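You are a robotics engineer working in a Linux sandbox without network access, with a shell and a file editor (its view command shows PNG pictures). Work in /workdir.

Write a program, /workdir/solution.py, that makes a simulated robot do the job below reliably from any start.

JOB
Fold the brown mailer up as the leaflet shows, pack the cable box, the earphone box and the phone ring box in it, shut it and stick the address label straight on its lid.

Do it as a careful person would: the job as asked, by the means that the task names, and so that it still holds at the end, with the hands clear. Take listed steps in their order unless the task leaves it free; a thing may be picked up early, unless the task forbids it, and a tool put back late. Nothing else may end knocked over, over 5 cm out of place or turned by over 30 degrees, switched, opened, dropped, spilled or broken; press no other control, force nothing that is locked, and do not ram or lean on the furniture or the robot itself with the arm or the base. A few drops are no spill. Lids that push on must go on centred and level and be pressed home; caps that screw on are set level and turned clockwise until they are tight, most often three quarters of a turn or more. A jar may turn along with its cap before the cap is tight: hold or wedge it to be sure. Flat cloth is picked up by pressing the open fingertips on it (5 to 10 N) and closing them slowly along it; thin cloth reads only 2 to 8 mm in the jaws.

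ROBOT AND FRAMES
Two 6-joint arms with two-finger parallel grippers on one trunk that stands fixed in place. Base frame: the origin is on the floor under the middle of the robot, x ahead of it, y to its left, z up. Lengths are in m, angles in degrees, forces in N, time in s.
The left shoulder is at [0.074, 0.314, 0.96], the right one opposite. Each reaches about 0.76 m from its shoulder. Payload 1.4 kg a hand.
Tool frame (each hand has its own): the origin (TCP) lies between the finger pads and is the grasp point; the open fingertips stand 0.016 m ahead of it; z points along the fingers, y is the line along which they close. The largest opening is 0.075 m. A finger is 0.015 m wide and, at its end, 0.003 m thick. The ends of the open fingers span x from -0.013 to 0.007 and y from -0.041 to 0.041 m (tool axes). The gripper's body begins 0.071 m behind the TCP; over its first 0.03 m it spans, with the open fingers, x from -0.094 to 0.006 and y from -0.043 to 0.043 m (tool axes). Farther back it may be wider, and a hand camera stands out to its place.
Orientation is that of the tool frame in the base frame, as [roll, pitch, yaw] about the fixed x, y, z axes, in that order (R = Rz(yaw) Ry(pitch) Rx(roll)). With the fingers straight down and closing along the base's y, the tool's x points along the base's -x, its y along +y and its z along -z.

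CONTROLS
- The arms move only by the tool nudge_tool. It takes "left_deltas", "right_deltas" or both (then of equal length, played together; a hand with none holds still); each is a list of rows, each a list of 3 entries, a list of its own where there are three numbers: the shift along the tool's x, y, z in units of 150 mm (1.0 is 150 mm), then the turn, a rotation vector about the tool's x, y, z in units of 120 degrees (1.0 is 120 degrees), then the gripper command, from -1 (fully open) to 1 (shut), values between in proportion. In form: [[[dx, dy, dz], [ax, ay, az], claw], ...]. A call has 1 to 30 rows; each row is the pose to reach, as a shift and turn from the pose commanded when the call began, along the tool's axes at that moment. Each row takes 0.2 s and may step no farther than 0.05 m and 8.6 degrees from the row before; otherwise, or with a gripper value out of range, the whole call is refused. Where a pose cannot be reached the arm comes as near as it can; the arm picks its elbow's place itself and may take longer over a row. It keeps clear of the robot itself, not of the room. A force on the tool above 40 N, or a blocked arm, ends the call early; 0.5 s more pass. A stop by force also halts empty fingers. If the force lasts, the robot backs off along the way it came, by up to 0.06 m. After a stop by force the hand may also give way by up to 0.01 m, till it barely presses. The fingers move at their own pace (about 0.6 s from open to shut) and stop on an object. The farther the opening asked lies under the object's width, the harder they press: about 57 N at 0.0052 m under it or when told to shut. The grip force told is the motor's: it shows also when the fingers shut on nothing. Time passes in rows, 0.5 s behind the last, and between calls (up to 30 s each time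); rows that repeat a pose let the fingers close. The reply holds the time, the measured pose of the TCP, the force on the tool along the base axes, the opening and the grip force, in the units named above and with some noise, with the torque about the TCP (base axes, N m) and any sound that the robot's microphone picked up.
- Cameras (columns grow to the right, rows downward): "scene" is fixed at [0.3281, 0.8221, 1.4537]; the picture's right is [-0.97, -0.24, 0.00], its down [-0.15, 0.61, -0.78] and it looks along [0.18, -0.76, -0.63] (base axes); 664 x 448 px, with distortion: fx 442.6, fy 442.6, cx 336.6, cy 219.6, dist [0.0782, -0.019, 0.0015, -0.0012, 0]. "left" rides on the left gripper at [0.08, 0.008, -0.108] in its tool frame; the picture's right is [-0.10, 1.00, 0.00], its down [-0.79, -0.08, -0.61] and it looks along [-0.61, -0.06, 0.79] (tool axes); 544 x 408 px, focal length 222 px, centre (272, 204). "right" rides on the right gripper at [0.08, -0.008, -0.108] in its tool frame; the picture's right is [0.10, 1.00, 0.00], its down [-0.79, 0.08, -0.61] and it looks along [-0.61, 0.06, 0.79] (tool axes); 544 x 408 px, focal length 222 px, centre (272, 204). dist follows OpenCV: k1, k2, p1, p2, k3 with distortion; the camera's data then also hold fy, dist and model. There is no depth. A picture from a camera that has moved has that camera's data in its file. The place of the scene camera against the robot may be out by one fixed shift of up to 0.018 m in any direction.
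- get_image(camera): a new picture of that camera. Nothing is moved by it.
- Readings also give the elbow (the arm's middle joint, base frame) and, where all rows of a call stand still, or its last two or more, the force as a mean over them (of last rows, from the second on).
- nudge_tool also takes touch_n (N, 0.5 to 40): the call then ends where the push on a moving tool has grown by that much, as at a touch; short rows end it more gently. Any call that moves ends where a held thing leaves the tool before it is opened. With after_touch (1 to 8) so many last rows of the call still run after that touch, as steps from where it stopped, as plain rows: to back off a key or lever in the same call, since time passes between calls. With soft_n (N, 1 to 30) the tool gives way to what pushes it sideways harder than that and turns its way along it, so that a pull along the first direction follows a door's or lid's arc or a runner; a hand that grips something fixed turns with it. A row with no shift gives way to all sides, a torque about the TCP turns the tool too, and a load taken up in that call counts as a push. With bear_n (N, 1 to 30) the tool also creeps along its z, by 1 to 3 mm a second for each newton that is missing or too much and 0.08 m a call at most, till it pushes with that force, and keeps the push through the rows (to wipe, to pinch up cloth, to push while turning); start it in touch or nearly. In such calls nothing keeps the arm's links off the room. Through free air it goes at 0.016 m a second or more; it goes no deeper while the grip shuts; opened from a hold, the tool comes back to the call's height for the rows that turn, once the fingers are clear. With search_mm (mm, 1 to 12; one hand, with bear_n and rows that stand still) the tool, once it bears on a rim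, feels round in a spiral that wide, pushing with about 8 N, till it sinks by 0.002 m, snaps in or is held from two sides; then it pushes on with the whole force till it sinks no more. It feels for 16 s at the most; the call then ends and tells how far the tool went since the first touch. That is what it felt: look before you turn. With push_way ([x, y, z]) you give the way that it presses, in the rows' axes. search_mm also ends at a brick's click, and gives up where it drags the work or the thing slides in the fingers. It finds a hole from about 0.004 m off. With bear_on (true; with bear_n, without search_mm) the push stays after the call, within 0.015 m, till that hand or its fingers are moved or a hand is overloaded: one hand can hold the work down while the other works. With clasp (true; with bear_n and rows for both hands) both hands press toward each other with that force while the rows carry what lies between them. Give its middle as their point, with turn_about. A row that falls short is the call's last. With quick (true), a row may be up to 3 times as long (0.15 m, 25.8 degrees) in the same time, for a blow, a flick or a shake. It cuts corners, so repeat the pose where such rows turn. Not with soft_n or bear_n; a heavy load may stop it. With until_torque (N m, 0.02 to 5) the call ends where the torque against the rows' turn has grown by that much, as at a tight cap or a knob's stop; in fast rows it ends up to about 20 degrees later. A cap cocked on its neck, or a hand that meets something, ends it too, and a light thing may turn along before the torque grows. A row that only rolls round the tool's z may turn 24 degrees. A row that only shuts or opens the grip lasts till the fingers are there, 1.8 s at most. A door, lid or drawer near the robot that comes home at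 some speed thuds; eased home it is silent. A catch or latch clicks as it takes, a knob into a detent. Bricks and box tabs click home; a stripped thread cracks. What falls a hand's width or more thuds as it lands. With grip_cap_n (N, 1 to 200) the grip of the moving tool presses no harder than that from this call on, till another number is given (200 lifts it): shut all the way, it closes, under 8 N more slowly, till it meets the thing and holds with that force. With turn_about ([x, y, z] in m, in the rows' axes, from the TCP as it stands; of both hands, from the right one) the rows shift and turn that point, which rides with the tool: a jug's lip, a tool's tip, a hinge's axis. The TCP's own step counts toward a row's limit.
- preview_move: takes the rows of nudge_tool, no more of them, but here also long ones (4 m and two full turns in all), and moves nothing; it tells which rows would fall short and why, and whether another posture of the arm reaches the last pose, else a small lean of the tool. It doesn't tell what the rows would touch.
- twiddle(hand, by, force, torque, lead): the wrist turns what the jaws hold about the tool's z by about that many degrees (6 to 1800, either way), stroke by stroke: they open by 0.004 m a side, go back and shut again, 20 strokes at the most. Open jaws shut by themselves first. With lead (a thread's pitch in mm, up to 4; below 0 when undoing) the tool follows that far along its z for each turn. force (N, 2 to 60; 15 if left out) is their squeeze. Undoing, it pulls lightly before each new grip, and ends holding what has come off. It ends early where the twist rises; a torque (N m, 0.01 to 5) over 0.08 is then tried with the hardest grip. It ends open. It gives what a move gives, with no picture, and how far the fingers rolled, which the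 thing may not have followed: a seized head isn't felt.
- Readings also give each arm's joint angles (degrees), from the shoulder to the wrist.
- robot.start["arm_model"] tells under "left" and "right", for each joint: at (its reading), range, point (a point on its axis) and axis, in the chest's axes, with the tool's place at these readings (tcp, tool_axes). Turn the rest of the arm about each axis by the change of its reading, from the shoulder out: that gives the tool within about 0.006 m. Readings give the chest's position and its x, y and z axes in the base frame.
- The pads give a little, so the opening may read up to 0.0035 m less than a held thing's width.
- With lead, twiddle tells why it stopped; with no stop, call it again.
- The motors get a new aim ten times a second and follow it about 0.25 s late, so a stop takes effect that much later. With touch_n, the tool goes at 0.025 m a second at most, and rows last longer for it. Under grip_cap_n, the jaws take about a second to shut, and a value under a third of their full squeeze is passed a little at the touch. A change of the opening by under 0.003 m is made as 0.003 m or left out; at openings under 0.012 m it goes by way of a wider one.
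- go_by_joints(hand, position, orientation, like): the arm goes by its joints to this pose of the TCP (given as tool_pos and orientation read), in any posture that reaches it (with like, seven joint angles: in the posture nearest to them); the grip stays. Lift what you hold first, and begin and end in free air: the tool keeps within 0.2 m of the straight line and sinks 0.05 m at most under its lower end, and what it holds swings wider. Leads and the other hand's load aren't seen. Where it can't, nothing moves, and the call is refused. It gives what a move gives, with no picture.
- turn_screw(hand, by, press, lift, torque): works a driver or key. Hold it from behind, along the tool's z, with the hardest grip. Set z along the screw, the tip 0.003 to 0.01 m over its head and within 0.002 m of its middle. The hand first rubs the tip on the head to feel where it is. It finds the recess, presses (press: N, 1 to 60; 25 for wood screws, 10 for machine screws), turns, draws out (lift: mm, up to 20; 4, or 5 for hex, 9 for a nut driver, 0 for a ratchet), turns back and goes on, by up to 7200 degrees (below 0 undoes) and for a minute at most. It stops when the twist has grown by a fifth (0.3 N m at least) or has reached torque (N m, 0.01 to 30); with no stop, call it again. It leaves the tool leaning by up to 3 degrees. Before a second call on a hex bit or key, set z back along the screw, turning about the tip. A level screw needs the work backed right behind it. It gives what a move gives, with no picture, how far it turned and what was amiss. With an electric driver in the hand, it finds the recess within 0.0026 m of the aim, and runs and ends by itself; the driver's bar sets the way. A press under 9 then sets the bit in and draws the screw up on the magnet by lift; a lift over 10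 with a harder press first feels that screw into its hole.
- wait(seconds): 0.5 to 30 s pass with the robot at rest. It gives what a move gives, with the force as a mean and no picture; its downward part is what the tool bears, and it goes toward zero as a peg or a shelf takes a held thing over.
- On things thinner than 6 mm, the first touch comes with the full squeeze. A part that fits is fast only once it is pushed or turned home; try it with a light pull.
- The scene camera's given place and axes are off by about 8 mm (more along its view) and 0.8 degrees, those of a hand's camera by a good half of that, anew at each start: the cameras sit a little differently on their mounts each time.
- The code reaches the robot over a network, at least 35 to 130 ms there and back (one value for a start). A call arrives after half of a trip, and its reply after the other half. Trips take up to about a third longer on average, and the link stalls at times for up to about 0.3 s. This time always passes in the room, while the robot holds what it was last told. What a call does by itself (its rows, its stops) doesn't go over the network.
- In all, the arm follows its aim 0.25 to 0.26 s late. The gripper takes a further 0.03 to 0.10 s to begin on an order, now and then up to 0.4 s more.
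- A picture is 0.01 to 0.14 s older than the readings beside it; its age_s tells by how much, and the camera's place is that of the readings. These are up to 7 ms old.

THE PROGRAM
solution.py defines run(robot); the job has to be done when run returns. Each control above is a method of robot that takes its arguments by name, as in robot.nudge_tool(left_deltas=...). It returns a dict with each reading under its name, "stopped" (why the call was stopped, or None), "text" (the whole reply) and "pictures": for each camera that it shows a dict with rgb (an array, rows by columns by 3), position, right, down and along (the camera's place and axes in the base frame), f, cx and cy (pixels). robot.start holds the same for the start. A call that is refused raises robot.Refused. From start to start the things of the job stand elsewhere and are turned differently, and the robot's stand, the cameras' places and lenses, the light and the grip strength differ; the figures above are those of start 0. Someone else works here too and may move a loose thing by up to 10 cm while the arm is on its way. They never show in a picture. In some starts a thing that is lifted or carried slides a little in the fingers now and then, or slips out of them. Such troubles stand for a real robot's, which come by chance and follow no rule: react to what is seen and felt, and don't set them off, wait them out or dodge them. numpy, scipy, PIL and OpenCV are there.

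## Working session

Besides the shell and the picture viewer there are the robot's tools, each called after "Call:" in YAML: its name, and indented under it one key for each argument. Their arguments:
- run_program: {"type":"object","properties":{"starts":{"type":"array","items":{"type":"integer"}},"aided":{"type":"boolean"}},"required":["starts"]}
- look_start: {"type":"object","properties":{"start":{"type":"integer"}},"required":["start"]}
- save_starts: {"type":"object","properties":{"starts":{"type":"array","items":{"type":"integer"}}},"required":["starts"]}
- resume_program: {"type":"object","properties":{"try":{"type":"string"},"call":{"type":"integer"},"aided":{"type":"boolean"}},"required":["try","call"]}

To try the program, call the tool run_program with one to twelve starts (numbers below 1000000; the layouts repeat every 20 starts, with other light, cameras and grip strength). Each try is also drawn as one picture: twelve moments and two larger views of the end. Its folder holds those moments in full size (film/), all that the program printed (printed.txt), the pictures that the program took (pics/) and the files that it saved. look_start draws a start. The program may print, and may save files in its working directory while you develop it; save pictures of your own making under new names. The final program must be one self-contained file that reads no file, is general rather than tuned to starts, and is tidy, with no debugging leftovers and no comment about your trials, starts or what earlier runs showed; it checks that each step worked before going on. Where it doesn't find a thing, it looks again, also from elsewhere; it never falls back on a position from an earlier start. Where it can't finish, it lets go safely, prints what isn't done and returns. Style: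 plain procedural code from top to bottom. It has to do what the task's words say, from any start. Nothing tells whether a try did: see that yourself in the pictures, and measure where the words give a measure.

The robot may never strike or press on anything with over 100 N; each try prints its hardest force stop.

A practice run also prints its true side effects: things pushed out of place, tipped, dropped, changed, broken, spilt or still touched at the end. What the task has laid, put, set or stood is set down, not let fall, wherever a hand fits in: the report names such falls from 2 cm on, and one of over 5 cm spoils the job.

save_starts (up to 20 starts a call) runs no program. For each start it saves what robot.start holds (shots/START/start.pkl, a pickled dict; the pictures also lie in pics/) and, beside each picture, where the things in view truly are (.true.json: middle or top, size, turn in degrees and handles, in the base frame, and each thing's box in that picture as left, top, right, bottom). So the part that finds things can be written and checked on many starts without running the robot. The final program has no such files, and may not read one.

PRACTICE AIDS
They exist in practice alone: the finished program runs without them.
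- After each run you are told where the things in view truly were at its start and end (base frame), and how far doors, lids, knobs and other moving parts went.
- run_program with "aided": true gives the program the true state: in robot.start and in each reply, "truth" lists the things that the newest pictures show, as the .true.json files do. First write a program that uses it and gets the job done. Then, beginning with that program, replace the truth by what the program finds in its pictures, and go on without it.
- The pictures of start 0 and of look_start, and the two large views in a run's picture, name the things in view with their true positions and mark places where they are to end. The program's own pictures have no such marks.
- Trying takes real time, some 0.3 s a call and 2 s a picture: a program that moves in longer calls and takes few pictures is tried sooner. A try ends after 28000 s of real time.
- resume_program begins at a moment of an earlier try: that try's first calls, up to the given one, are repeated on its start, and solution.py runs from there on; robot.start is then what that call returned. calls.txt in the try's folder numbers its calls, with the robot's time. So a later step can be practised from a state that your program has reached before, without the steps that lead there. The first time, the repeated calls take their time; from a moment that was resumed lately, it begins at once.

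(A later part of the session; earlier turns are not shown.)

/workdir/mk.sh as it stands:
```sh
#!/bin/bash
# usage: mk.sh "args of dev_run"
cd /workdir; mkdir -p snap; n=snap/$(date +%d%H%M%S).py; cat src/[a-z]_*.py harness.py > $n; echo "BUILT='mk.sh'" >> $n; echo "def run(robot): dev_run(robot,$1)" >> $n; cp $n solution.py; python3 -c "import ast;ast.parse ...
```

```bash
cd /workdir; wc src/*.py harness.py mk.sh; cat src/a_arm.py src/c_move.py
```

```text
  139   602  9137 src/a_arm.py
  219   885 16668 src/b_see.py
  101   472  6135 src/c_move.py
   70   311  4799 src/d_look.py
   44   231  3228 src/e_hold.py
  192   861 14541 src/f_walls.py
   63   263  4604 src/g_pack.py
  100   393  7843 src/h_lid.py
   34   176  2224 src/i_run.py
   93   467  6704 harness.py
    3    36   295 mk.sh
 1058  4697 76178 total
"""Fold the brown mailer, pack three boxes in it, shut it and stick the address label on its lid.

Lengths are in mm, angles in degrees and forces in N. Hand poses are given in a work frame that stands on
the table under the thing in hand. For the mailer its X points right and its Y to the back wall.
"""
import itertools
import re
from types import SimpleNamespace
import cv2
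import numpy as np
from scipy.ndimage import gaussian_filter1d, map_coordinates
from scipy.optimize import least_squares
from scipy.spatial.transform import Rotation
X,Y,Z=np.eye(3)
HANDS=('left','right')
SIDE={'left':-1,'right':1}
OTHER={'left':'right','right':'left'}
TABLE_TOP=750.
"# Everything that is known about the robot and the scene."
S=SimpleNamespace()
class Trouble(Exception):
    """A step did not work."""
"## Arms"
JOINT_AXES=np.array([Z,Y,Y,Y,-Z,X])
JOINT_POINTS=np.array([(60,0,919),(80,0,960),(80,0,1224),(325,0,1284),(399,0,1284),(434,0,1284.)])
JOINT_ZERO=np.array([0,0,90,0,90,0.])
JOINT_LOW=np.array([-148,-88,2,-88,2,-118.])
JOINT_HIGH=np.array([173,118,175,88,178,118.])
"# N mm per radian."
JOINT_STIFFNESS=np.array([80,80,80,10,10,10.])*1000
DOWN=np.diag([-1.,1,-1])
"# Points of the hand: between the fingertips and between the pads."
TIP=np.array([0,0,16.])
PAD=np.array([0,0,4.])
def unit(v): return v/(np.linalg.norm(v,axis=-1,keepdims=True)+1e-12)
def rot(axis,degrees):
    """Rotation matrix for a turn about a unit axis."""
    x,y,z=axis; k=np.array([[0,-z,y],[z,0,-x],[-y,x,0.]]); t=np.radians(degrees)
    return np.eye(3)+np.sin(t)*k+(1-np.cos(t))*k@k
def arm(h,q):
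    """Pose of the tool at joint angles q, with each joint's place, axis and link orientation."""
    s=SIDE[h]; R,t=np.eye(3),-300.*s*Y; places,axes,links=[],[],[]
    for i,(axis,point) in enumerate(zip(JOINT_AXES,JOINT_POINTS)):
        axis=axis*(s if i in(0,4,5) else 1); places.append(R@point+t); axes.append(R@axis)
        R=R@rot(axis,q[i]-JOINT_ZERO[i]); t=places[-1]-R@point; links.append(R)
    return R@[565.3,0,1240]+t,R@np.array([Z,Y,-X]),np.array(places),np.array(axes),links
def joints(h,p,R):
    """Joint angles, elbow up, for a pose of the tool, or None where it is too far."""
    s=SIDE[h]; z=R[:,2]; wrist=p-44*R[:,0]-166.3*z-[60,-300*s,960]
    turn=np.arctan2(wrist[1],wrist[0]); out=np.array([np.cos(turn),np.sin(turn),0]); across=np.array([-out[1],out[0],0])
    link=unit(z-across*(z@across)); wrist=wrist-74*link; r,height=wrist@out-20,wrist[2]
    upper,fore,far=264,np.hypot(245,60),np.hypot(r,height)
    if far>=upper+fore: return None
    q2=np.pi/2-np.arctan2(height,r)-np.arccos(np.clip((upper**2+far**2-fore**2)/(2*upper*far),-1,1))
    slope=np.arctan2(60,245)-np.arctan2(height-upper*np.cos(q2),r-upper*np.sin(q2))
    q4=(np.arctan2(-link[2],link@out)-slope+np.pi)%(2*np.pi)-np.pi
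    x=np.cross(across,link); q6=s*np.arctan2(R[:,0]@np.cross(z,x),R[:,0]@x)
    return np.degrees([s*turn,q2,slope-q2+np.pi/2,q4,np.pi/2-s*np.arcsin(np.clip(z@across,-1,1)),q6])
def slack(h,p,R):
    """How far the joints are from their limits at this pose, and the elbow from being straight."""
    q=joints(h,p,R)
    return -99 if q is None else min(*(q-JOINT_LOW),*(JOINT_HIGH-q),(q[2]-13.8)**2/150)
def read_pose(h,reading): return 1000*np.array(reading[h+'_tool_pos']),Rotation.from_euler('xyz',reading[h+'_orientation'],degrees=True).as_matrix()
"## Shapes"
"# Blocks round the right arm as (link, x from, x to, y from, y to, z from, z to); the first three follow the opening."
ARM_BLOCKS=np.array([(0,-15,8,-42,42,-10,16),(0,-50,8,-52,52,-40,-10),(0,-92,8,-62,62,-72,-48),(0,-96,8,-44,44,-103,-70),(0,-74,-14,-28,28,-190,-100),(0,62,100,-28,12,-140,-88),(0,0,70,-16,6,-125,-105),(1,-28,45,-26,26,-26,26),(2,-25,103,-28,28,-25,88),(3,0,280,-38,40,25,95),(4,-40,40,-42,42,0,300)],float)
"# A finger's sections as (z, x of its sloping side, thickness); its straight side is at x = 6.5."
FINGER_SECTIONS=np.array([(-70,-80,24),(-53,-62,22),(-43,-53,18.5),(-33,-44,14.5),(-24,-36,10.5),(-15.5,-29,7),(-8,-23,5.2),(-1,-16.8,4.3),(5,-11.4,3.6),(10,-6.9,3.3),(13,-1.5,3.2),(16,1,3.2)])
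def finger_points():
    """Points spread over the finger on the side of +y, with the jaws shut."""
    points=[]
    for z in np.arange(16,-70,-2.5):
        x0,thick=[np.interp(z,FINGER_SECTIONS[:,0],c) for c in FINGER_SECTIONS.T[1:]]
        for x in np.linspace(x0,6.5,int((6.5-x0)/4)+2): points+=[(x,0,z),(x,thick*(.35+.65*(x-x0)/(6.5-x0)),z)]
    return np.array(points)
FINGER=finger_points()
def arm_blocks(h,p,R,width):
    """Centres, axes and half sizes of the blocks round an arm."""
    p,R,places,_,links=arm(h,joints(h,p,R)); mirror=np.diag([1,SIDE[h],1]); link=ARM_BLOCKS[:,0].astype(int)
    spans=ARM_BLOCKS[:,1:].reshape(-1,3,2).copy(); spans[:3,1]-=np.array([-1,1])*(75-width)/2
    axes=(np.array([R,*links[4:0:-1]])@mirror)[link]
    return np.einsum('kij,kj->ki',axes,spans.mean(2))+np.array([p,*places[4:0:-1]])[link],axes,np.diff(spans)[...,0]/2
def blocks(*spans,origin=(0,0,0),R=np.eye(3)):
    """Blocks from their spans along the axes of a frame."""
    spans=np.array(spans,float).reshape(-1,3,2)
    return spans.mean(2)@R.T+origin,np.tile(R,(len(spans),1,1)),np.diff(spans)[...,0]/2
def some(shape,part): return tuple(x[part] for x in shape)
def joined(*shapes): return tuple(np.concatenate(x) for x in zip(*shapes))
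def gap(a,b):
    """Least distance between two sets of blocks, by separating axes."""
    A,B=np.broadcast_arrays(a[1].transpose(0,2,1)[:,None],b[1].transpose(0,2,1)[None])
    axes=np.concatenate([A,B,np.cross(A[:,:,:,None],B[:,:,None]).reshape(*A.shape[:2],9,3)],2)
    length=np.linalg.norm(axes,axis=-1,keepdims=True); axes=np.where(length>1e-3,axes/(length+1e-9),axes[:,:,:1])
    apart=abs(axes@(a[0][:,None]-b[0])[...,None])[...,0]
    return (apart-(abs(axes@a[1][:,None])*a[2][:,None,None]).sum(-1)-(abs(axes@b[1][None])*b[2][None,:,None]).sum(-1)).max(2).min()
TRUNK=blocks((-100,156,-500,500,740,850),(0,135,-365,-235,740,1000),(0,135,235,365,740,1000))
TABLE=blocks((150,1000,-900,900,700,TABLE_TOP))
def mailer_panels():
    """Each panel of the flat mailer: its parent, a point on its hinge, the way it folds up, and its outline."""
    def mirrored(*half): return [*half,*[(-x,y) for x,y in half[::-1]]]
    panels={'base':(None,None,None,mirrored((88.3,-51.5),(88.3,51.5))),'front':('base',(0,-51.5),-X,mirrored((85,-51.5),(85,-109.5))),'back':('base',(0,51.5),X,mirrored((85,51.5),(85,109.3))),'lid':('back',(0,109.3),X,mirrored((77,109.3),(77,209))),'flap':('lid',(0,209),X,mirrored((73.3,209),(72,243),(66,256),(52,261.5)))}
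    ear=[(85,108),(105.6,106),(131.3,91.8),(132.5,60.5),(128,54.5),(85,54.5)]
    wing=[(76.8,203),(126,186.6),(126.5,154.5),(112,135),(99,120.5),(86,113),(76.8,111.5)]
    for h,s in SIDE.items():
        for name,parent,hinge,outline in (('back ear','back',85,ear),('front ear','front',85,[(x,-y) for x,y in ear]),('outer','base',88.3,[(88.3,-53.2),(146.4,-53.2),(146.4,53.2),(88.3,53.2)]),('top',h+' outer',146.4,[(146.4,-49),(153.1,-49),(153.1,49),(146.4,49)]),('inner',h+' top',153.1,[(153.1,-49),(208.6,-46.6),(208.6,46.6),(153.1,49)]),('wing','lid',76.8,wing)):
            panels[h+' '+name]=(parent,(hinge*s,0),-s*Y,[(x*s,y) for x,y in outline])
    return panels
PANELS=mailer_panels()
HINGES=list(PANELS)[1:]
def panel_frames(fold):
    """Place of each panel at the given hinge angles; the base may also rock backward, roll to a side or be up."""
    rock,roll=rot(-X,fold.get('rock',0)),rot(Y,fold.get('roll',0))
    back,side=np.array([0,51.5,1.5]),np.array([88.3*np.sign(fold.get('roll',0)),0,1.5])
    frames={'base':(roll@rock,roll@(back-rock@back-side)+side+fold.get('up',0)*Z)}
    for name in HINGES:
        parent,point,axis,_=PANELS[name]; turn,point=rot(axis,fold.get(name,0)),np.array([*point,1.5]); R,t=frames[parent]
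        frames[name]=(R@turn,R@(point-turn@point)+t)
    return frames
def sides_of(outline):
    """Outward normals and offsets of a convex outline's sides."""
    corners=np.array(outline,float); normals=unit((np.roll(corners,-1,0)-corners)[:,::-1]*[1,-1])
    normals*=np.sign(((corners-corners.mean(0))*normals).sum(1))[:,None]
    return normals,(corners*normals).sum(1)
def outside(points,name):
    """How far points, in a panel's own frame, lie outside its outline."""
    normals,offsets=sides_of(PANELS[name][3])
    return (points[...,:2]@normals.T-offsets).max(-1)
def panel_points(name):
    corners=np.array(PANELS[name][3])
    grid=np.stack(np.meshgrid(*[np.linspace(a,b,int((b-a)/14)+2) for a,b in zip(corners.min(0),corners.max(0))]),-1).reshape(-1,2)
    points=np.vstack([grid[outside(grid,name)<.1],corners,(corners+np.roll(corners,1,0))/2])
    return np.c_[points,np.full(len(points),1.5)]
PANEL_POINTS={name:panel_points(name) for name in PANELS}
def sheet(fold):
    """Points spread over the whole mailer."""
    return np.vstack([PANEL_POINTS[name]@R.T+t for name,(R,t) in panel_frames(fold).items()])
def point_gap(points,shape):
    """Least distance, along their axes, from blocks to points."""
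    return (abs((points-shape[0][:,None])@shape[1])-shape[2][:,None]).max(2).min()
"## Moving"
def call(name,**arguments):
    try: reply=getattr(S.robot,name)(**arguments)
    except S.robot.Refused as error: raise Trouble('%s was refused: %s'%(name,error))
    if 'left_tool_pos' in reply: S.reading=reply
    S.clicked=S.clicked or 'click' in str(reply.get('heard'))
    dbg(note(name,reply))
    return reply
def rest(seconds): call('wait',seconds=seconds)
def require(condition,complaint):
    if not condition: raise Trouble(complaint)
def work_at(x,y,yaw): S.place=np.array([x,y,yaw],float)
def work_frame(): return np.r_[S.place[:2],TABLE_TOP],rot(Z,S.place[2])
def hand(heading=0,pitch=0,lean=0):
    """Orientation of a hand that points down and closes along X, then pitched to point back, leant and turned."""
    return rot(Z,90+heading)@rot(X,lean)@rot(Y,-pitch)@DOWN
def fingertip(side,width): return TIP+side*width/2*Y
def levers(h,p,R,tip):
    """Joint angles at a pose in the work frame, and how the point tip shifts and turns with each joint."""
    origin,frame=work_frame(); point=origin+frame@p; q=joints(h,point-frame@R@tip,frame@R)
    if q is None: raise Trouble('the %s hand cannot reach its place'%h)
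    places,axes=arm(h,q)[2:4]
    return q,np.cross(axes,point-places)@frame,axes@frame
def aim(h,p,R,width=None,tip=TIP,force=(0,0,0),moment=(0,0,0)):
    """The command that brings the hand's point tip to p and makes its soft joints push with a force and a moment (N mm)."""
    q,shifts,turns=levers(h,np.array(p,float),R,tip); give=np.degrees((shifts@force+turns@moment)/JOINT_STIFFNESS)
    return SimpleNamespace(command=arm(h,q-S.errors[h]+give)[:2],pose=arm(h,q)[:2],width=width)
def compliance(h,p,R,tip):
    shifts=levers(h,p,R,tip)[1]
    return shifts.T/JOINT_STIFFNESS@shifts
def true_pose(h): return arm(h,joints(h,*read_pose(h,S.reading))+S.errors[h])[:2]
def where(h,tip=TIP):
    """Place of a point of the hand, and the hand's orientation, in the work frame."""
    (p,R),(origin,frame)=true_pose(h),work_frame()
    return (p+R@tip-origin)@frame,frame.T@R
def opening(h): return 1000*S.reading[h+'_gripper_width']
def stand_still(h):
    """Take the hand's measured pose as its command, as the robot does after a stop."""
    pose=read_pose(h,S.reading); S.aims[h]=SimpleNamespace(command=pose,pose=pose,width=S.aims[h].width if h in S.aims else opening(h))
def between(a,b,t):
    turn=Rotation.from_matrix(a[1].T@b[1]).as_rotvec()
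    return a[0]+t*(b[0]-a[0]),a[1]@Rotation.from_rotvec(t*turn).as_matrix()
def angle_between(A,B): return np.degrees(np.arccos(np.clip((np.trace(A.T@B)-1)/2,-1,1)))
def rows_along(last,aims,step):
    """Aims in steps short enough for one row each."""
    rows=[]
    for goal in aims:
        (p0,R0),(p1,R1)=last.command,goal.command; n=int(max(np.linalg.norm(p1-p0)/step,angle_between(R0,R1)/7.5))+1
        width=last.width if goal.width is None else goal.width
        rows+=[SimpleNamespace(command=between(last.command,goal.command,k/n),pose=between(last.pose,goal.pose,k/n),width=width) for k in range(1,n+1)]
        last=rows[-1]
    return rows
def room(h,goal,width,others=(),folds=()):
    """Margins (mm) of an aim: to the joint limits, the trunk, the table, the things on it, other blocks and the mailer."""
    margins=[3*min(slack(h,*goal.command),slack(h,*goal.pose))]
    if margins[0]<0: return margins
    commanded,true=arm_blocks(h,*goal.command,width),arm_blocks(h,*goal.pose,width); body=some(true,slice(2,None)); origin,frame=work_frame()
    margins+=[gap(some(commanded,slice(9)),TRUNK)-9,2*gap(body,TABLE),gap(true,joined(*S.obstacles.values()))]
    return margins+[gap(commanded,other) for other in others]+[2*point_gap(sheet(S.fold|fold)@frame.T+origin,body) for fold in folds]
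def best(options,margins):
    """The option whose least margin is the largest."""
    def score(option):
        try: found=margins(option)
        except Trouble: return -999
        return min(found)+.02*np.minimum(found,40).sum()
    return max(options,key=score)
def delta(start,row):
    (p0,R0),(p,R)=start.command,row.command
    return [((p-p0)@R0/150).tolist(),(Rotation.from_matrix(R0.T@R).as_rotvec(degrees=True)/120).tolist(),float(np.clip(1-row.width/37.5,-1,1))]
def move(paths,step=30,**options):
    """Take one or both hands through their aims."""
    rows={h:rows_along(S.aims[h],aims,step) for h,aims in paths.items()}; restarts=0
    dbg(audit(rows,step))
    while any(rows.values()):
        n=min(30,max(map(len,rows.values())))
        for h in rows:
            rows[h]+=[(rows[h] or[S.aims[h]])[-1]]*(n-len(rows[h]))
            n=next((k for k in range(1,n) if angle_between(S.aims[h].command[1],rows[h][k].command[1])>115),n)
        deltas={h+'_deltas':[delta(S.aims[h],row) for row in rows[h][:n]] for h in rows}
        preview=call('preview_move',**deltas)['text']; require('fall short' not in preview,preview)
        reply=call('nudge_tool',**deltas,**options); stopped=reply['stopped']
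        for h in rows: S.aims[h]=rows[h][n-1]
        if stopped or 'out of reach' in reply['text']:
            idle={h:[S.aims[h]] for h in HANDS if h not in rows}
            for h in HANDS: stand_still(h)
            restarts+=1; require('left the tool' in str(stopped) and restarts<6,'a move was stopped: %s'%stopped); move(idle)
            done=re.search(r'row (\d+)',stopped); n=min(n,int(done.group(1))) if done else n
            rows={h:rows_along(S.aims[h],rows[h][n-1:],step+1) for h in rows}
        else: rows={h:rows[h][n:] for h in rows}
def go(h,*aims,**options): move({h:aims},**options)
def settle(h,p,R,width=None,tip=TIP):
    """Bring the hand to a place in spite of its joints' friction; returns what had to be added to the aim."""
    trim=np.zeros(3)
    for last in(False,False,True):
        go(h,aim(h,p+trim,R,width,tip),step=12); miss=p-where(h,tip)[0]
        if last or np.linalg.norm(miss)<2: return trim
        trim=trim+.8*miss
def in_base(h,p,R,width=None):
    origin,frame=work_frame()
    return aim(h,(p-origin)@frame,frame.T@R,width)
def park(*hands,width=None): move({h:[in_base(h,(270,-330*SIDE[h],984),rot(Z,30*SIDE[h])@DOWN,width)] for h in hands},step=45)
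```

```bash
cd /workdir; cat src/b_see.py
```

```text
"## Cameras"
"# The outer and inner outline of an open finger as its own hand's camera sees it."
FINGER_OUTER=np.array([(6.4,39.6,11.2),(6.5,40.4,6.3),(6.5,41.5,.2),(6.6,42.6,-7),(6.8,44.4,-15.5),(6.9,48,-24),(7,51.9,-33.7),(7.1,55.9,-43.4),(7.2,59.6,-53.1)])
FINGER_INNER=np.array([(3.7,37.3,14.8),(-1.5,36.6,13),(-6.9,36.6,9.9),(-11.4,36.8,5.1),(-16.8,36.8,-1),(-23,37.1,-8.2),(-29.2,37.5,-15.5),(-36.2,37.9,-24),(-43.9,38.4,-32.5)])
def project(picture,pose,points):
    """Pixels at which a camera at this pose sees the points."""
    local=(points-pose[0])@pose[1]; x,y=np.moveaxis(local[...,:2]/np.maximum(local[...,2:],1),-1,0)
    if 'dist' in picture:
        k1,k2,p1,p2,k3=picture['dist']; r=np.minimum(x*x+y*y,2); grow=1+k1*r+k2*r**2+k3*r**3
        x,y=x*grow+2*p1*x*y+p2*(r+2*x*x),y*grow+p1*(r+2*y*y)+2*p2*x*y
    return np.stack([picture['f']*x+picture['cx']-.5,picture.get('fy',picture['f'])*y+picture['cy']-.5],-1)
def given_pose(picture):
    u,_,v=np.linalg.svd(np.array([picture['right'],picture['down'],picture['along']]).T)
    return 1000*np.array(picture['position']),u@v
def shifted(pose,by): return pose[0]+by[:3],Rotation.from_rotvec(by[3:],degrees=True).as_matrix()@pose[1]
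def sample(image,pixels):
    """The image's values at the pixels, and 0 outside it."""
    return map_coordinates(image,[pixels[...,1],pixels[...,0]],order=1)
def peak_offset(before,peak,after): return np.clip(.5*(before-after)/(before-2*peak+after-1e-9),-1,1)
def find_mount(h,picture):
    """Pose of a hand's camera in its tool frame, from the outlines of the open fingers."""
    s=SIDE[h]; right=unit(np.array([.0974*s,.9952,0])); along=np.array([-.6093,.0596*s,.7908]); along=unit(along-right*(along@right))
    drawn=np.array([79.8,-8*s,-107.8]),np.array([right,np.cross(along,right),along]).T
    image=cv2.GaussianBlur(picture['rgb'][...,0]**.7,(0,0),.7); steps=np.linspace(0,8,25)
    points=np.array([np.array([np.interp(steps,range(9),c) for c in outline.T]).T*[1,k,1]-.46*Y for k in(1,-1) for outline in(FINGER_OUTER,FINGER_INNER)])
    def pixels(by): return project(picture,shifted(drawn,by),points)
    normals=unit(np.gradient(pixels(np.zeros(6)),axis=1))[...,::-1]*[1,-1]*np.array([1,-1,-1,1])[:,None,None]
    def contrast(by): at=pixels(by); return np.clip(sample(image,at+1.5*normals)-sample(image,at-1.5*normals),-5,5).sum()
    by=max((np.r_[drawn[1]@shift,0,0,0] for shift in itertools.product(range(-10,11),range(-10,11),(-9,-4.5,0,4.5,9))),key=contrast)
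    for reach in(3,2,2):
        at,t=pixels(by),np.arange(-reach,reach+.01,.25)
        slope=gaussian_filter1d(sample(image,at[:,:,None]+t[:,None]*normals[:,:,None]),2,axis=2,order=1)
        k=slope[...,1:-1].argmax(2)[...,None]+1; near=[np.take_along_axis(slope,k+i,2)[...,0] for i in(-1,0,1)]
        edges=at+normals*(t[k[...,0]]+.25*peak_offset(*near))[...,None]; weight=np.clip(near[1]/.6,0,1)/.3
        def misfit(x): return np.r_[(((pixels(x)-edges)*normals).sum(2)*weight).ravel(),x[:3]/4,x[3:]/.17]
        by=least_squares(misfit,by,loss='soft_l1').x
    return shifted(drawn,by)
def make_view(camera,picture,reading):
    """A picture with its log brightness, its two log colour ratios and the joint angles that go with it."""
    rgb=picture['rgb'].astype(np.float32); log=np.log(cv2.GaussianBlur(rgb,(0,0),.9)+3)
    return SimpleNamespace(camera=camera,picture=picture,light=np.log(rgb.mean(2)+6),red=log[...,0]-log[...,1],yellow=log[...,1]-log[...,2],q={h:joints(h,*read_pose(h,reading)) for h in HANDS},width={h:1000*reading[h+'_gripper_width'] for h in HANDS})
def camera_pose(view,errors=None):
    """Where the view's camera truly is."""
    error=(errors or S.errors)[view.camera]
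    if view.camera=='scene': return shifted(given_pose(view.picture),error)
    p,R=arm(view.camera,view.q[view.camera]+error)[:2]; mount=S.mounts[view.camera]
    return p+R@mount[0],R@mount[1]
"## Fitting shapes to pictures"
def solid(outlines,height,piece=14):
    """Flat convex bodies: their faces as planes, and their edges cut into short pieces."""
    planes,pieces,owners=[],[],[]
    for k,outline in enumerate(outlines):
        normals,offsets=sides_of(outline); faces=[(0,0,1,height),(0,0,-1,0),*np.c_[normals,0*offsets,offsets]]
        planes.append(faces+[faces[0]]*(10-len(faces))); corners=np.array(outline,float)
        edges=[(np.r_[a,z],np.r_[b,z]) for a,b in zip(corners,np.roll(corners,1,0)) for z in(0,height)]
        if height>8: edges+=[(np.r_[a,0],np.r_[a,height]) for a in corners]
        for a,b in edges:
            cuts=np.linspace(a,b,int(np.linalg.norm(b-a)/piece+1.5)); pieces+=zip(cuts,cuts[1:]); owners+=[k]*(len(cuts)-1)
    return SimpleNamespace(planes=np.array(planes,float),pieces=np.array(pieces),owners=np.array(owners))
def moved_planes(planes,R,t):
    normals=planes[...,:3]@R.transpose(0,2,1)
    return np.concatenate([normals,planes[...,3:]+normals@t[...,None]],2)
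def block_planes(shape,pad):
    centres,axes,halves=shape
    return moved_planes(np.concatenate([np.tile(np.r_[np.eye(3),-np.eye(3)],(len(halves),1,1)),np.tile(halves+pad,2)[...,None]],2),axes,centres)
def arm_planes(view):
    """The faces of the robot's parts, which hide what lies behind them."""
    out=[block_planes(TRUNK,0)]
    for h in HANDS:
        p,R=arm(h,view.q[h]+S.errors[h])[:2]; w=view.width[h]/2; own=h==view.camera; pad=1.5 if own else 6
        fingers=np.array([[(1,0,0,6.5+pad),(0,0,1,16+pad),(0,-k,0,pad-w),(0,k,.25,w+7+pad),(-.75,0,.66,12.5+pad),(0,0,-1,72)] for k in(1,-1)])
        out+=[block_planes(some(arm_blocks(h,p,R,75),[3] if own else slice(3,None)),pad),moved_planes(fingers,np.array([R,R]),np.array([p,p]))]
    return np.concatenate(out)
def first_hit(eye,points,planes,shrink=0):
    """Where the rays from the eye through the points first meet a body, in parts of the way to each point."""
    flat=planes.reshape(-1,4).astype(np.float32); rate=(points-eye).astype(np.float32)@flat[:,:3].T+np.float32(1e-9)
    t=((flat[:,3]-shrink-flat[:,:3]@eye).astype(np.float32)/rate).reshape(len(points),*planes.shape[:2]); leaving=(rate>0).reshape(t.shape)
    enter,leave=np.where(leaving,0,t).max(2),np.where(leaving,t,np.inf).min(2)
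    return np.where(enter<leave,enter,np.inf).min(1)
def edge_clues(view,pose,planes,ends,mask,reach,inner):
    """For each piece of edge in view: its number, its normal in the picture, and likely edges along that normal."""
    eye,middle=pose[0],ends.mean(1); pixels=project(view.picture,pose,ends); centre=pixels.mean(1); depth=(middle-eye)@pose[1][:,2]
    along=pixels[:,1]-pixels[:,0]; normal=unit(along)[:,::-1]*[1,-1]; size=np.array(mask.shape[::-1])
    seen=np.flatnonzero((depth>40)&(centre>3).all(1)&(centre<size-4).all(1)&(np.linalg.norm(along,axis=1)>1.5))
    seen=seen[first_hit(eye,middle[seen],planes,.3)>1-1/depth[seen]]
    pixel=normal[seen]@pose[1][:,:2].T*(depth[seen]/view.picture['f'])[:,None]; arms=arm_planes(view)
    def covered(bodies,offsets,limit): return np.array([first_hit(eye,middle[seen]+k*pixel,bodies)<limit for k in offsets])
    left2,left,right,right2=covered(planes,(-2.5,-.3,.3,2.5),9)
    outline=(left&left2&~right&~right2)|(right&right2&~left&~left2)
    keep=(outline|(inner&left&right&left2&right2))&~covered(arms,(-2,2),np.where(outline,1.3,1)).any(0)
    seen,outline=seen[keep],outline[keep]; normal=normal[seen]*np.where(left[keep],1,-1)[:,None]
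    t=np.arange(-reach-4,reach+4.1,.5); line=centre[seen,None,None]+t[:,None,None]*normal[:,None,None]+np.linspace(-.4,.4,5)[:,None]*along[seen,None,None]
    inside,light=sample(mask,line).mean(2),sample(view.light,line).mean(2)
    step=-gaussian_filter1d(inside,2.6,order=1)*3.6*np.clip(np.roll(inside,5,1)+.5,0,1)*np.clip(.5-np.roll(inside,-5,1),0,1)
    shade=np.hypot(gaussian_filter1d(light,1.8,order=1)*25,np.maximum(gaussian_filter1d(light,4)-gaussian_filter1d(light,1.5),0)*25)
    shade=.5*np.tanh(shade)*np.clip(np.minimum(np.roll(inside,6,1),np.roll(inside,-6,1))+.3,0,1)
    strength=np.where(outline[:,None],step,shade); before,peak,after=strength[:,7:-9],strength[:,8:-8],strength[:,9:-7]
    order=np.argsort(np.where((peak>before)&(peak>=after),-peak,0),1)[:,:5]
    offsets=np.take_along_axis(t[8:-8]+.5*peak_offset(before,peak,after),order,1)
    weights=np.take_along_axis(np.where((peak>before)&(peak>=after),np.clip(peak,0,1)**2,0),order,1)
    known=abs(inside[:,abs(t)<5]).mean(1)>.5
    return SimpleNamespace(seen=seen,normal=normal,offsets=offsets,weights=weights,outline=outline&known,noise=np.hypot(.8,view.picture['f']/depth[seen]),centre=centre[seen])
def fit(views,masks,shape,place,start,covariance,reaches,inner=False):
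    """Adjust a shape's parameters, and any camera errors behind them, until its edges lie on those of the pictures.

    place(x) gives the bodies' frames and the views' camera poses. The result also counts the pieces of outline
    that were found and missed, and weighs the evidence of all edges.
    """
    x,prior=start.copy(),np.linalg.inv(covariance); free=np.flatnonzero(np.diag(covariance)>1e-5)
    def edges(R,t): return shape.pieces@R[shape.owners].transpose(0,2,1)+t[shape.owners,None]
    for reach in reaches:
        R,t,poses=place(x); ends,planes=edges(R,t),moved_planes(shape.planes,R,t)
        clues=[edge_clues(view,pose,planes,ends,mask,reach,inner and reach<12) for view,pose,mask in zip(views,poses,masks)]
        def across(x):
            R,t,poses=place(x); middles=edges(R,t).mean(1)
            return np.concatenate([(project(view.picture,pose,middles[c.seen])*c.normal).sum(1) for view,pose,c in zip(views,poses,clues)])
        here=across(x); slopes=np.zeros((len(here),len(x)))
        for k in free: slopes[:,k]=(across(x+.05*np.eye(len(x))[k])-here)/.05
        offsets,weights,outline,noise=[np.concatenate([getattr(c,name) for c in clues]) for name in('offsets','weights','outline','noise')]
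        spread=np.minimum(((slopes@covariance)*slopes).sum(1),(reach/2)**2); change=np.zeros(len(x))
        for cooling in .55**np.arange(9):
            variance=noise**2+cooling*spread; likely=weights*np.exp(-.5*(offsets-(slopes@change)[:,None])**2/variance[:,None])
            share=likely/(likely.sum(1,keepdims=True)+.03); trust=.5/variance
            information=slopes.T@(slopes*(trust*share.sum(1))[:,None])+prior
            change=np.linalg.solve(information,slopes.T@(trust*(share*offsets).sum(1))+prior@(start-x))
        x=x+change
    found=share.sum(1)>.5
    dbg(setattr(S,'clues',(clues,found,slopes@change)))
    evidence=(np.log((likely.sum(1)+.03)/.1)*np.where(outline,1,.5)).sum()-(x-start)@prior@(x-start)
    evidence+=.15*sum(covered_area(view,pose,planes,mask) for view,pose,mask in zip(views,poses,masks))
    return SimpleNamespace(x=x,covariance=np.linalg.inv(information),found=(outline&found).sum(),missed=(outline&~found).sum(),evidence=evidence)
CAMERAS=('left','right','scene')
"# How far each camera error may stray between two looks; the joints have some play."
PLAY=np.diag(np.r_[[.25]*12,[.3]*3,[.02]*3]**2)
def fit_thing(views,mask_of,shape,frames,start,doubt,reaches=(14,8,5),inner=False):
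    """Fit a thing's parameters together with the cameras' errors; frames(parameters) places its bodies."""
    n=len(start); covariance=np.zeros((n+18,n+18)); covariance[:n,:n]=np.diag(np.square(doubt)); covariance[n:,n:]=S.doubt+PLAY
    def errors(x): return dict(zip(CAMERAS,x[n:].reshape(3,6)))
    def place(x): return *frames(x[:n]),[camera_pose(view,errors(x)) for view in views]
    result=fit(views,[mask_of(view) for view in views],shape,place,np.r_[start,S.usual],covariance,reaches,inner)
    result.errors,result.doubt,result.x=errors(result.x),result.covariance[n:,n:],result.x[:n]
    result.good=result.found>=6 and result.missed<.3*result.found
    return result
def adopt(result):
    """Work with the camera errors of this fit from now on, and let them correct the usual ones."""
    S.errors=result.errors; gain=S.doubt@np.linalg.inv(S.doubt+PLAY)
    S.usual=S.usual+gain@(np.concatenate([S.errors[c] for c in CAMERAS])-S.usual)
    S.doubt=S.doubt-gain@(S.doubt+PLAY-result.doubt)@gain.T+.03*PLAY
def coarse_rays(view,pose):
    """Points on the rays through every eighth pixel, row by row."""
    picture=view.picture; v,u=np.mgrid[4:view.light.shape[0]:8,4:view.light.shape[1]:8]
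    return pose[0]+np.c_[(u.ravel()-picture['cx'])/picture['f'],(v.ravel()-picture['cy'])/picture['f'],np.ones(u.size)]@pose[1].T
def covered_area(view,pose,planes,mask):
    """How much of the mask the bodies explain; what they cover outside it counts against them."""
    rays=coarse_rays(view,pose); hit=first_hit(pose[0],rays,planes); covered=np.isfinite(hit)
    return mask[4::8,4::8].ravel()[covered]@np.isinf(first_hit(pose[0],rays[covered],arm_planes(view)))
def unhidden(view,mask):
    """The mask, with 0 wherever an arm is in the way."""
    pose=camera_pose(view); free=np.isinf(first_hit(pose[0],coarse_rays(view,pose),arm_planes(view))).reshape(mask[4::8,4::8].shape)
    return np.pad(mask*cv2.resize(free*1.,mask.shape[::-1]),1)
def search(views,parts,xs,ys,yaws):
    """The pose (x, y, yaw) on the table at which a pattern of (mask, points, weight) parts is seen best."""
    places=np.array([(x,y,TABLE_TOP) for x in xs for y in ys]); scores=np.zeros((len(yaws),len(places)))
    for view in views:
        pose=camera_pose(view)
        for mask_of,points,weight in parts:
            mask=unhidden(view,cv2.GaussianBlur(mask_of(view),(0,0),1.5))
            for k,yaw in enumerate(yaws):
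                pixels=project(view.picture,pose,places[:,None]+points@rot(Z,yaw).T)+1.5
                u,v=np.moveaxis(np.clip(pixels,0,np.array(mask.shape[::-1])-1).astype(int),-1,0); scores[k]+=weight*mask[v,u].mean(1)
    k,i=np.unravel_index(scores.argmax(),scores.shape)
    return np.r_[places[i,:2],yaws[k]]
def around(middle,span,step): return middle+np.arange(-span,span+.1,step)
def patch(length,width,height,n=4):
    """Points over a level rectangle."""
    return np.array([(x*length,y*width,height) for x in np.linspace(-.42,.42,n) for y in np.linspace(-.42,.42,n)])
def border(length,width,height,n=5):
    """Points along the sides of a level rectangle."""
    return np.array([(x*length,y*width,height) for t in np.linspace(-.4,.4,n) for k in(-.5,.5) for x,y in((t,k),(k,t))])
def block_shape(length,width,height): return solid([[(x*length/2,y*width/2) for x,y in((-1,-1),(1,-1),(1,1),(-1,1))]],height,10)
def standing(x):
    """The frame of a thing at x, y, yaw and height."""
    return rot(Z,x[2])[None],np.array([[x[0],x[1],TABLE_TOP+x[3]]])
"## Colours"
def table_grid(view,height=0,step=5):
    """Points spread over the table's front part, and their pixels."""
    x,y=np.meshgrid(np.arange(120,800,step),np.arange(-650,700,step),indexing='ij'); points=np.stack([x,y,0*x+TABLE_TOP+height],-1)
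    return points,project(view.picture,camera_pose(view),points)
def learn_wood(view):
    """Note the table's colour in this camera; all other colours are told from it."""
    pixels=table_grid(view)[1]; red,yellow,light=[sample(image,pixels).ravel() for image in(view.red,view.yellow,view.light)]
    wood=(light>3.9)&(yellow-red>.15); counts,edges=np.histogram(red[wood],np.arange(-.2,.4,.01))
    wood&=abs(red-edges[gaussian_filter1d(counts*1.,1.5).argmax()]-.005)<.03
    S.wood[view.camera]=np.median(red[wood]),np.median(yellow[wood])
def tint(view): return view.red-S.wood[view.camera][0],view.yellow-S.wood[view.camera][1],cv2.GaussianBlur(view.light,(0,0),.8)
def all_of(*tests): return np.clip(np.minimum.reduce(tests),-1,1)
def card_mask(view):
    """1 where the picture shows card, -1 where it shows something else, and 0 where it is too dark to tell."""
    red,_,light=tint(view)
    return all_of((red-.0425)/.034,(.36-red)/.04)*np.clip((light-3.3)/.4,0,1)
def blue_mask(view):
    red,yellow,_=tint(view)
    return all_of((-.76-red-yellow)/.12)
def orange_mask(view):
    red,yellow,_=tint(view)
    return all_of((red-.22)/.08,(yellow-.6*red+.3)/.1)
def white_mask(view):
    red,yellow,light=tint(view)
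    return all_of((-.17-yellow)/.05,np.maximum(np.minimum((red+yellow+.46)/.04,(light-3.95)/.15),(light-4.75)/.15),(red+yellow+.6)/.05)
def label_mask(view):
    _,yellow,light=tint(view)
    return all_of((-.15-yellow)/.06,(cv2.morphologyEx(light,cv2.MORPH_CLOSE,np.ones((3,3)))-4.45)/.2)
def slate_mask(view):
    """The dark, bluish grey of the tray and the feeder."""
    red,yellow,light=tint(view)
    return all_of((-.38-red-yellow)/.06,(4.6-light)/.2)
def paper_mask(view):
    red,yellow,light=tint(view)
    return all_of((red+yellow+.35)/.03,np.maximum((-.1-yellow)/.05,(red-.04)/.03),(light-4.2)/.2)
```

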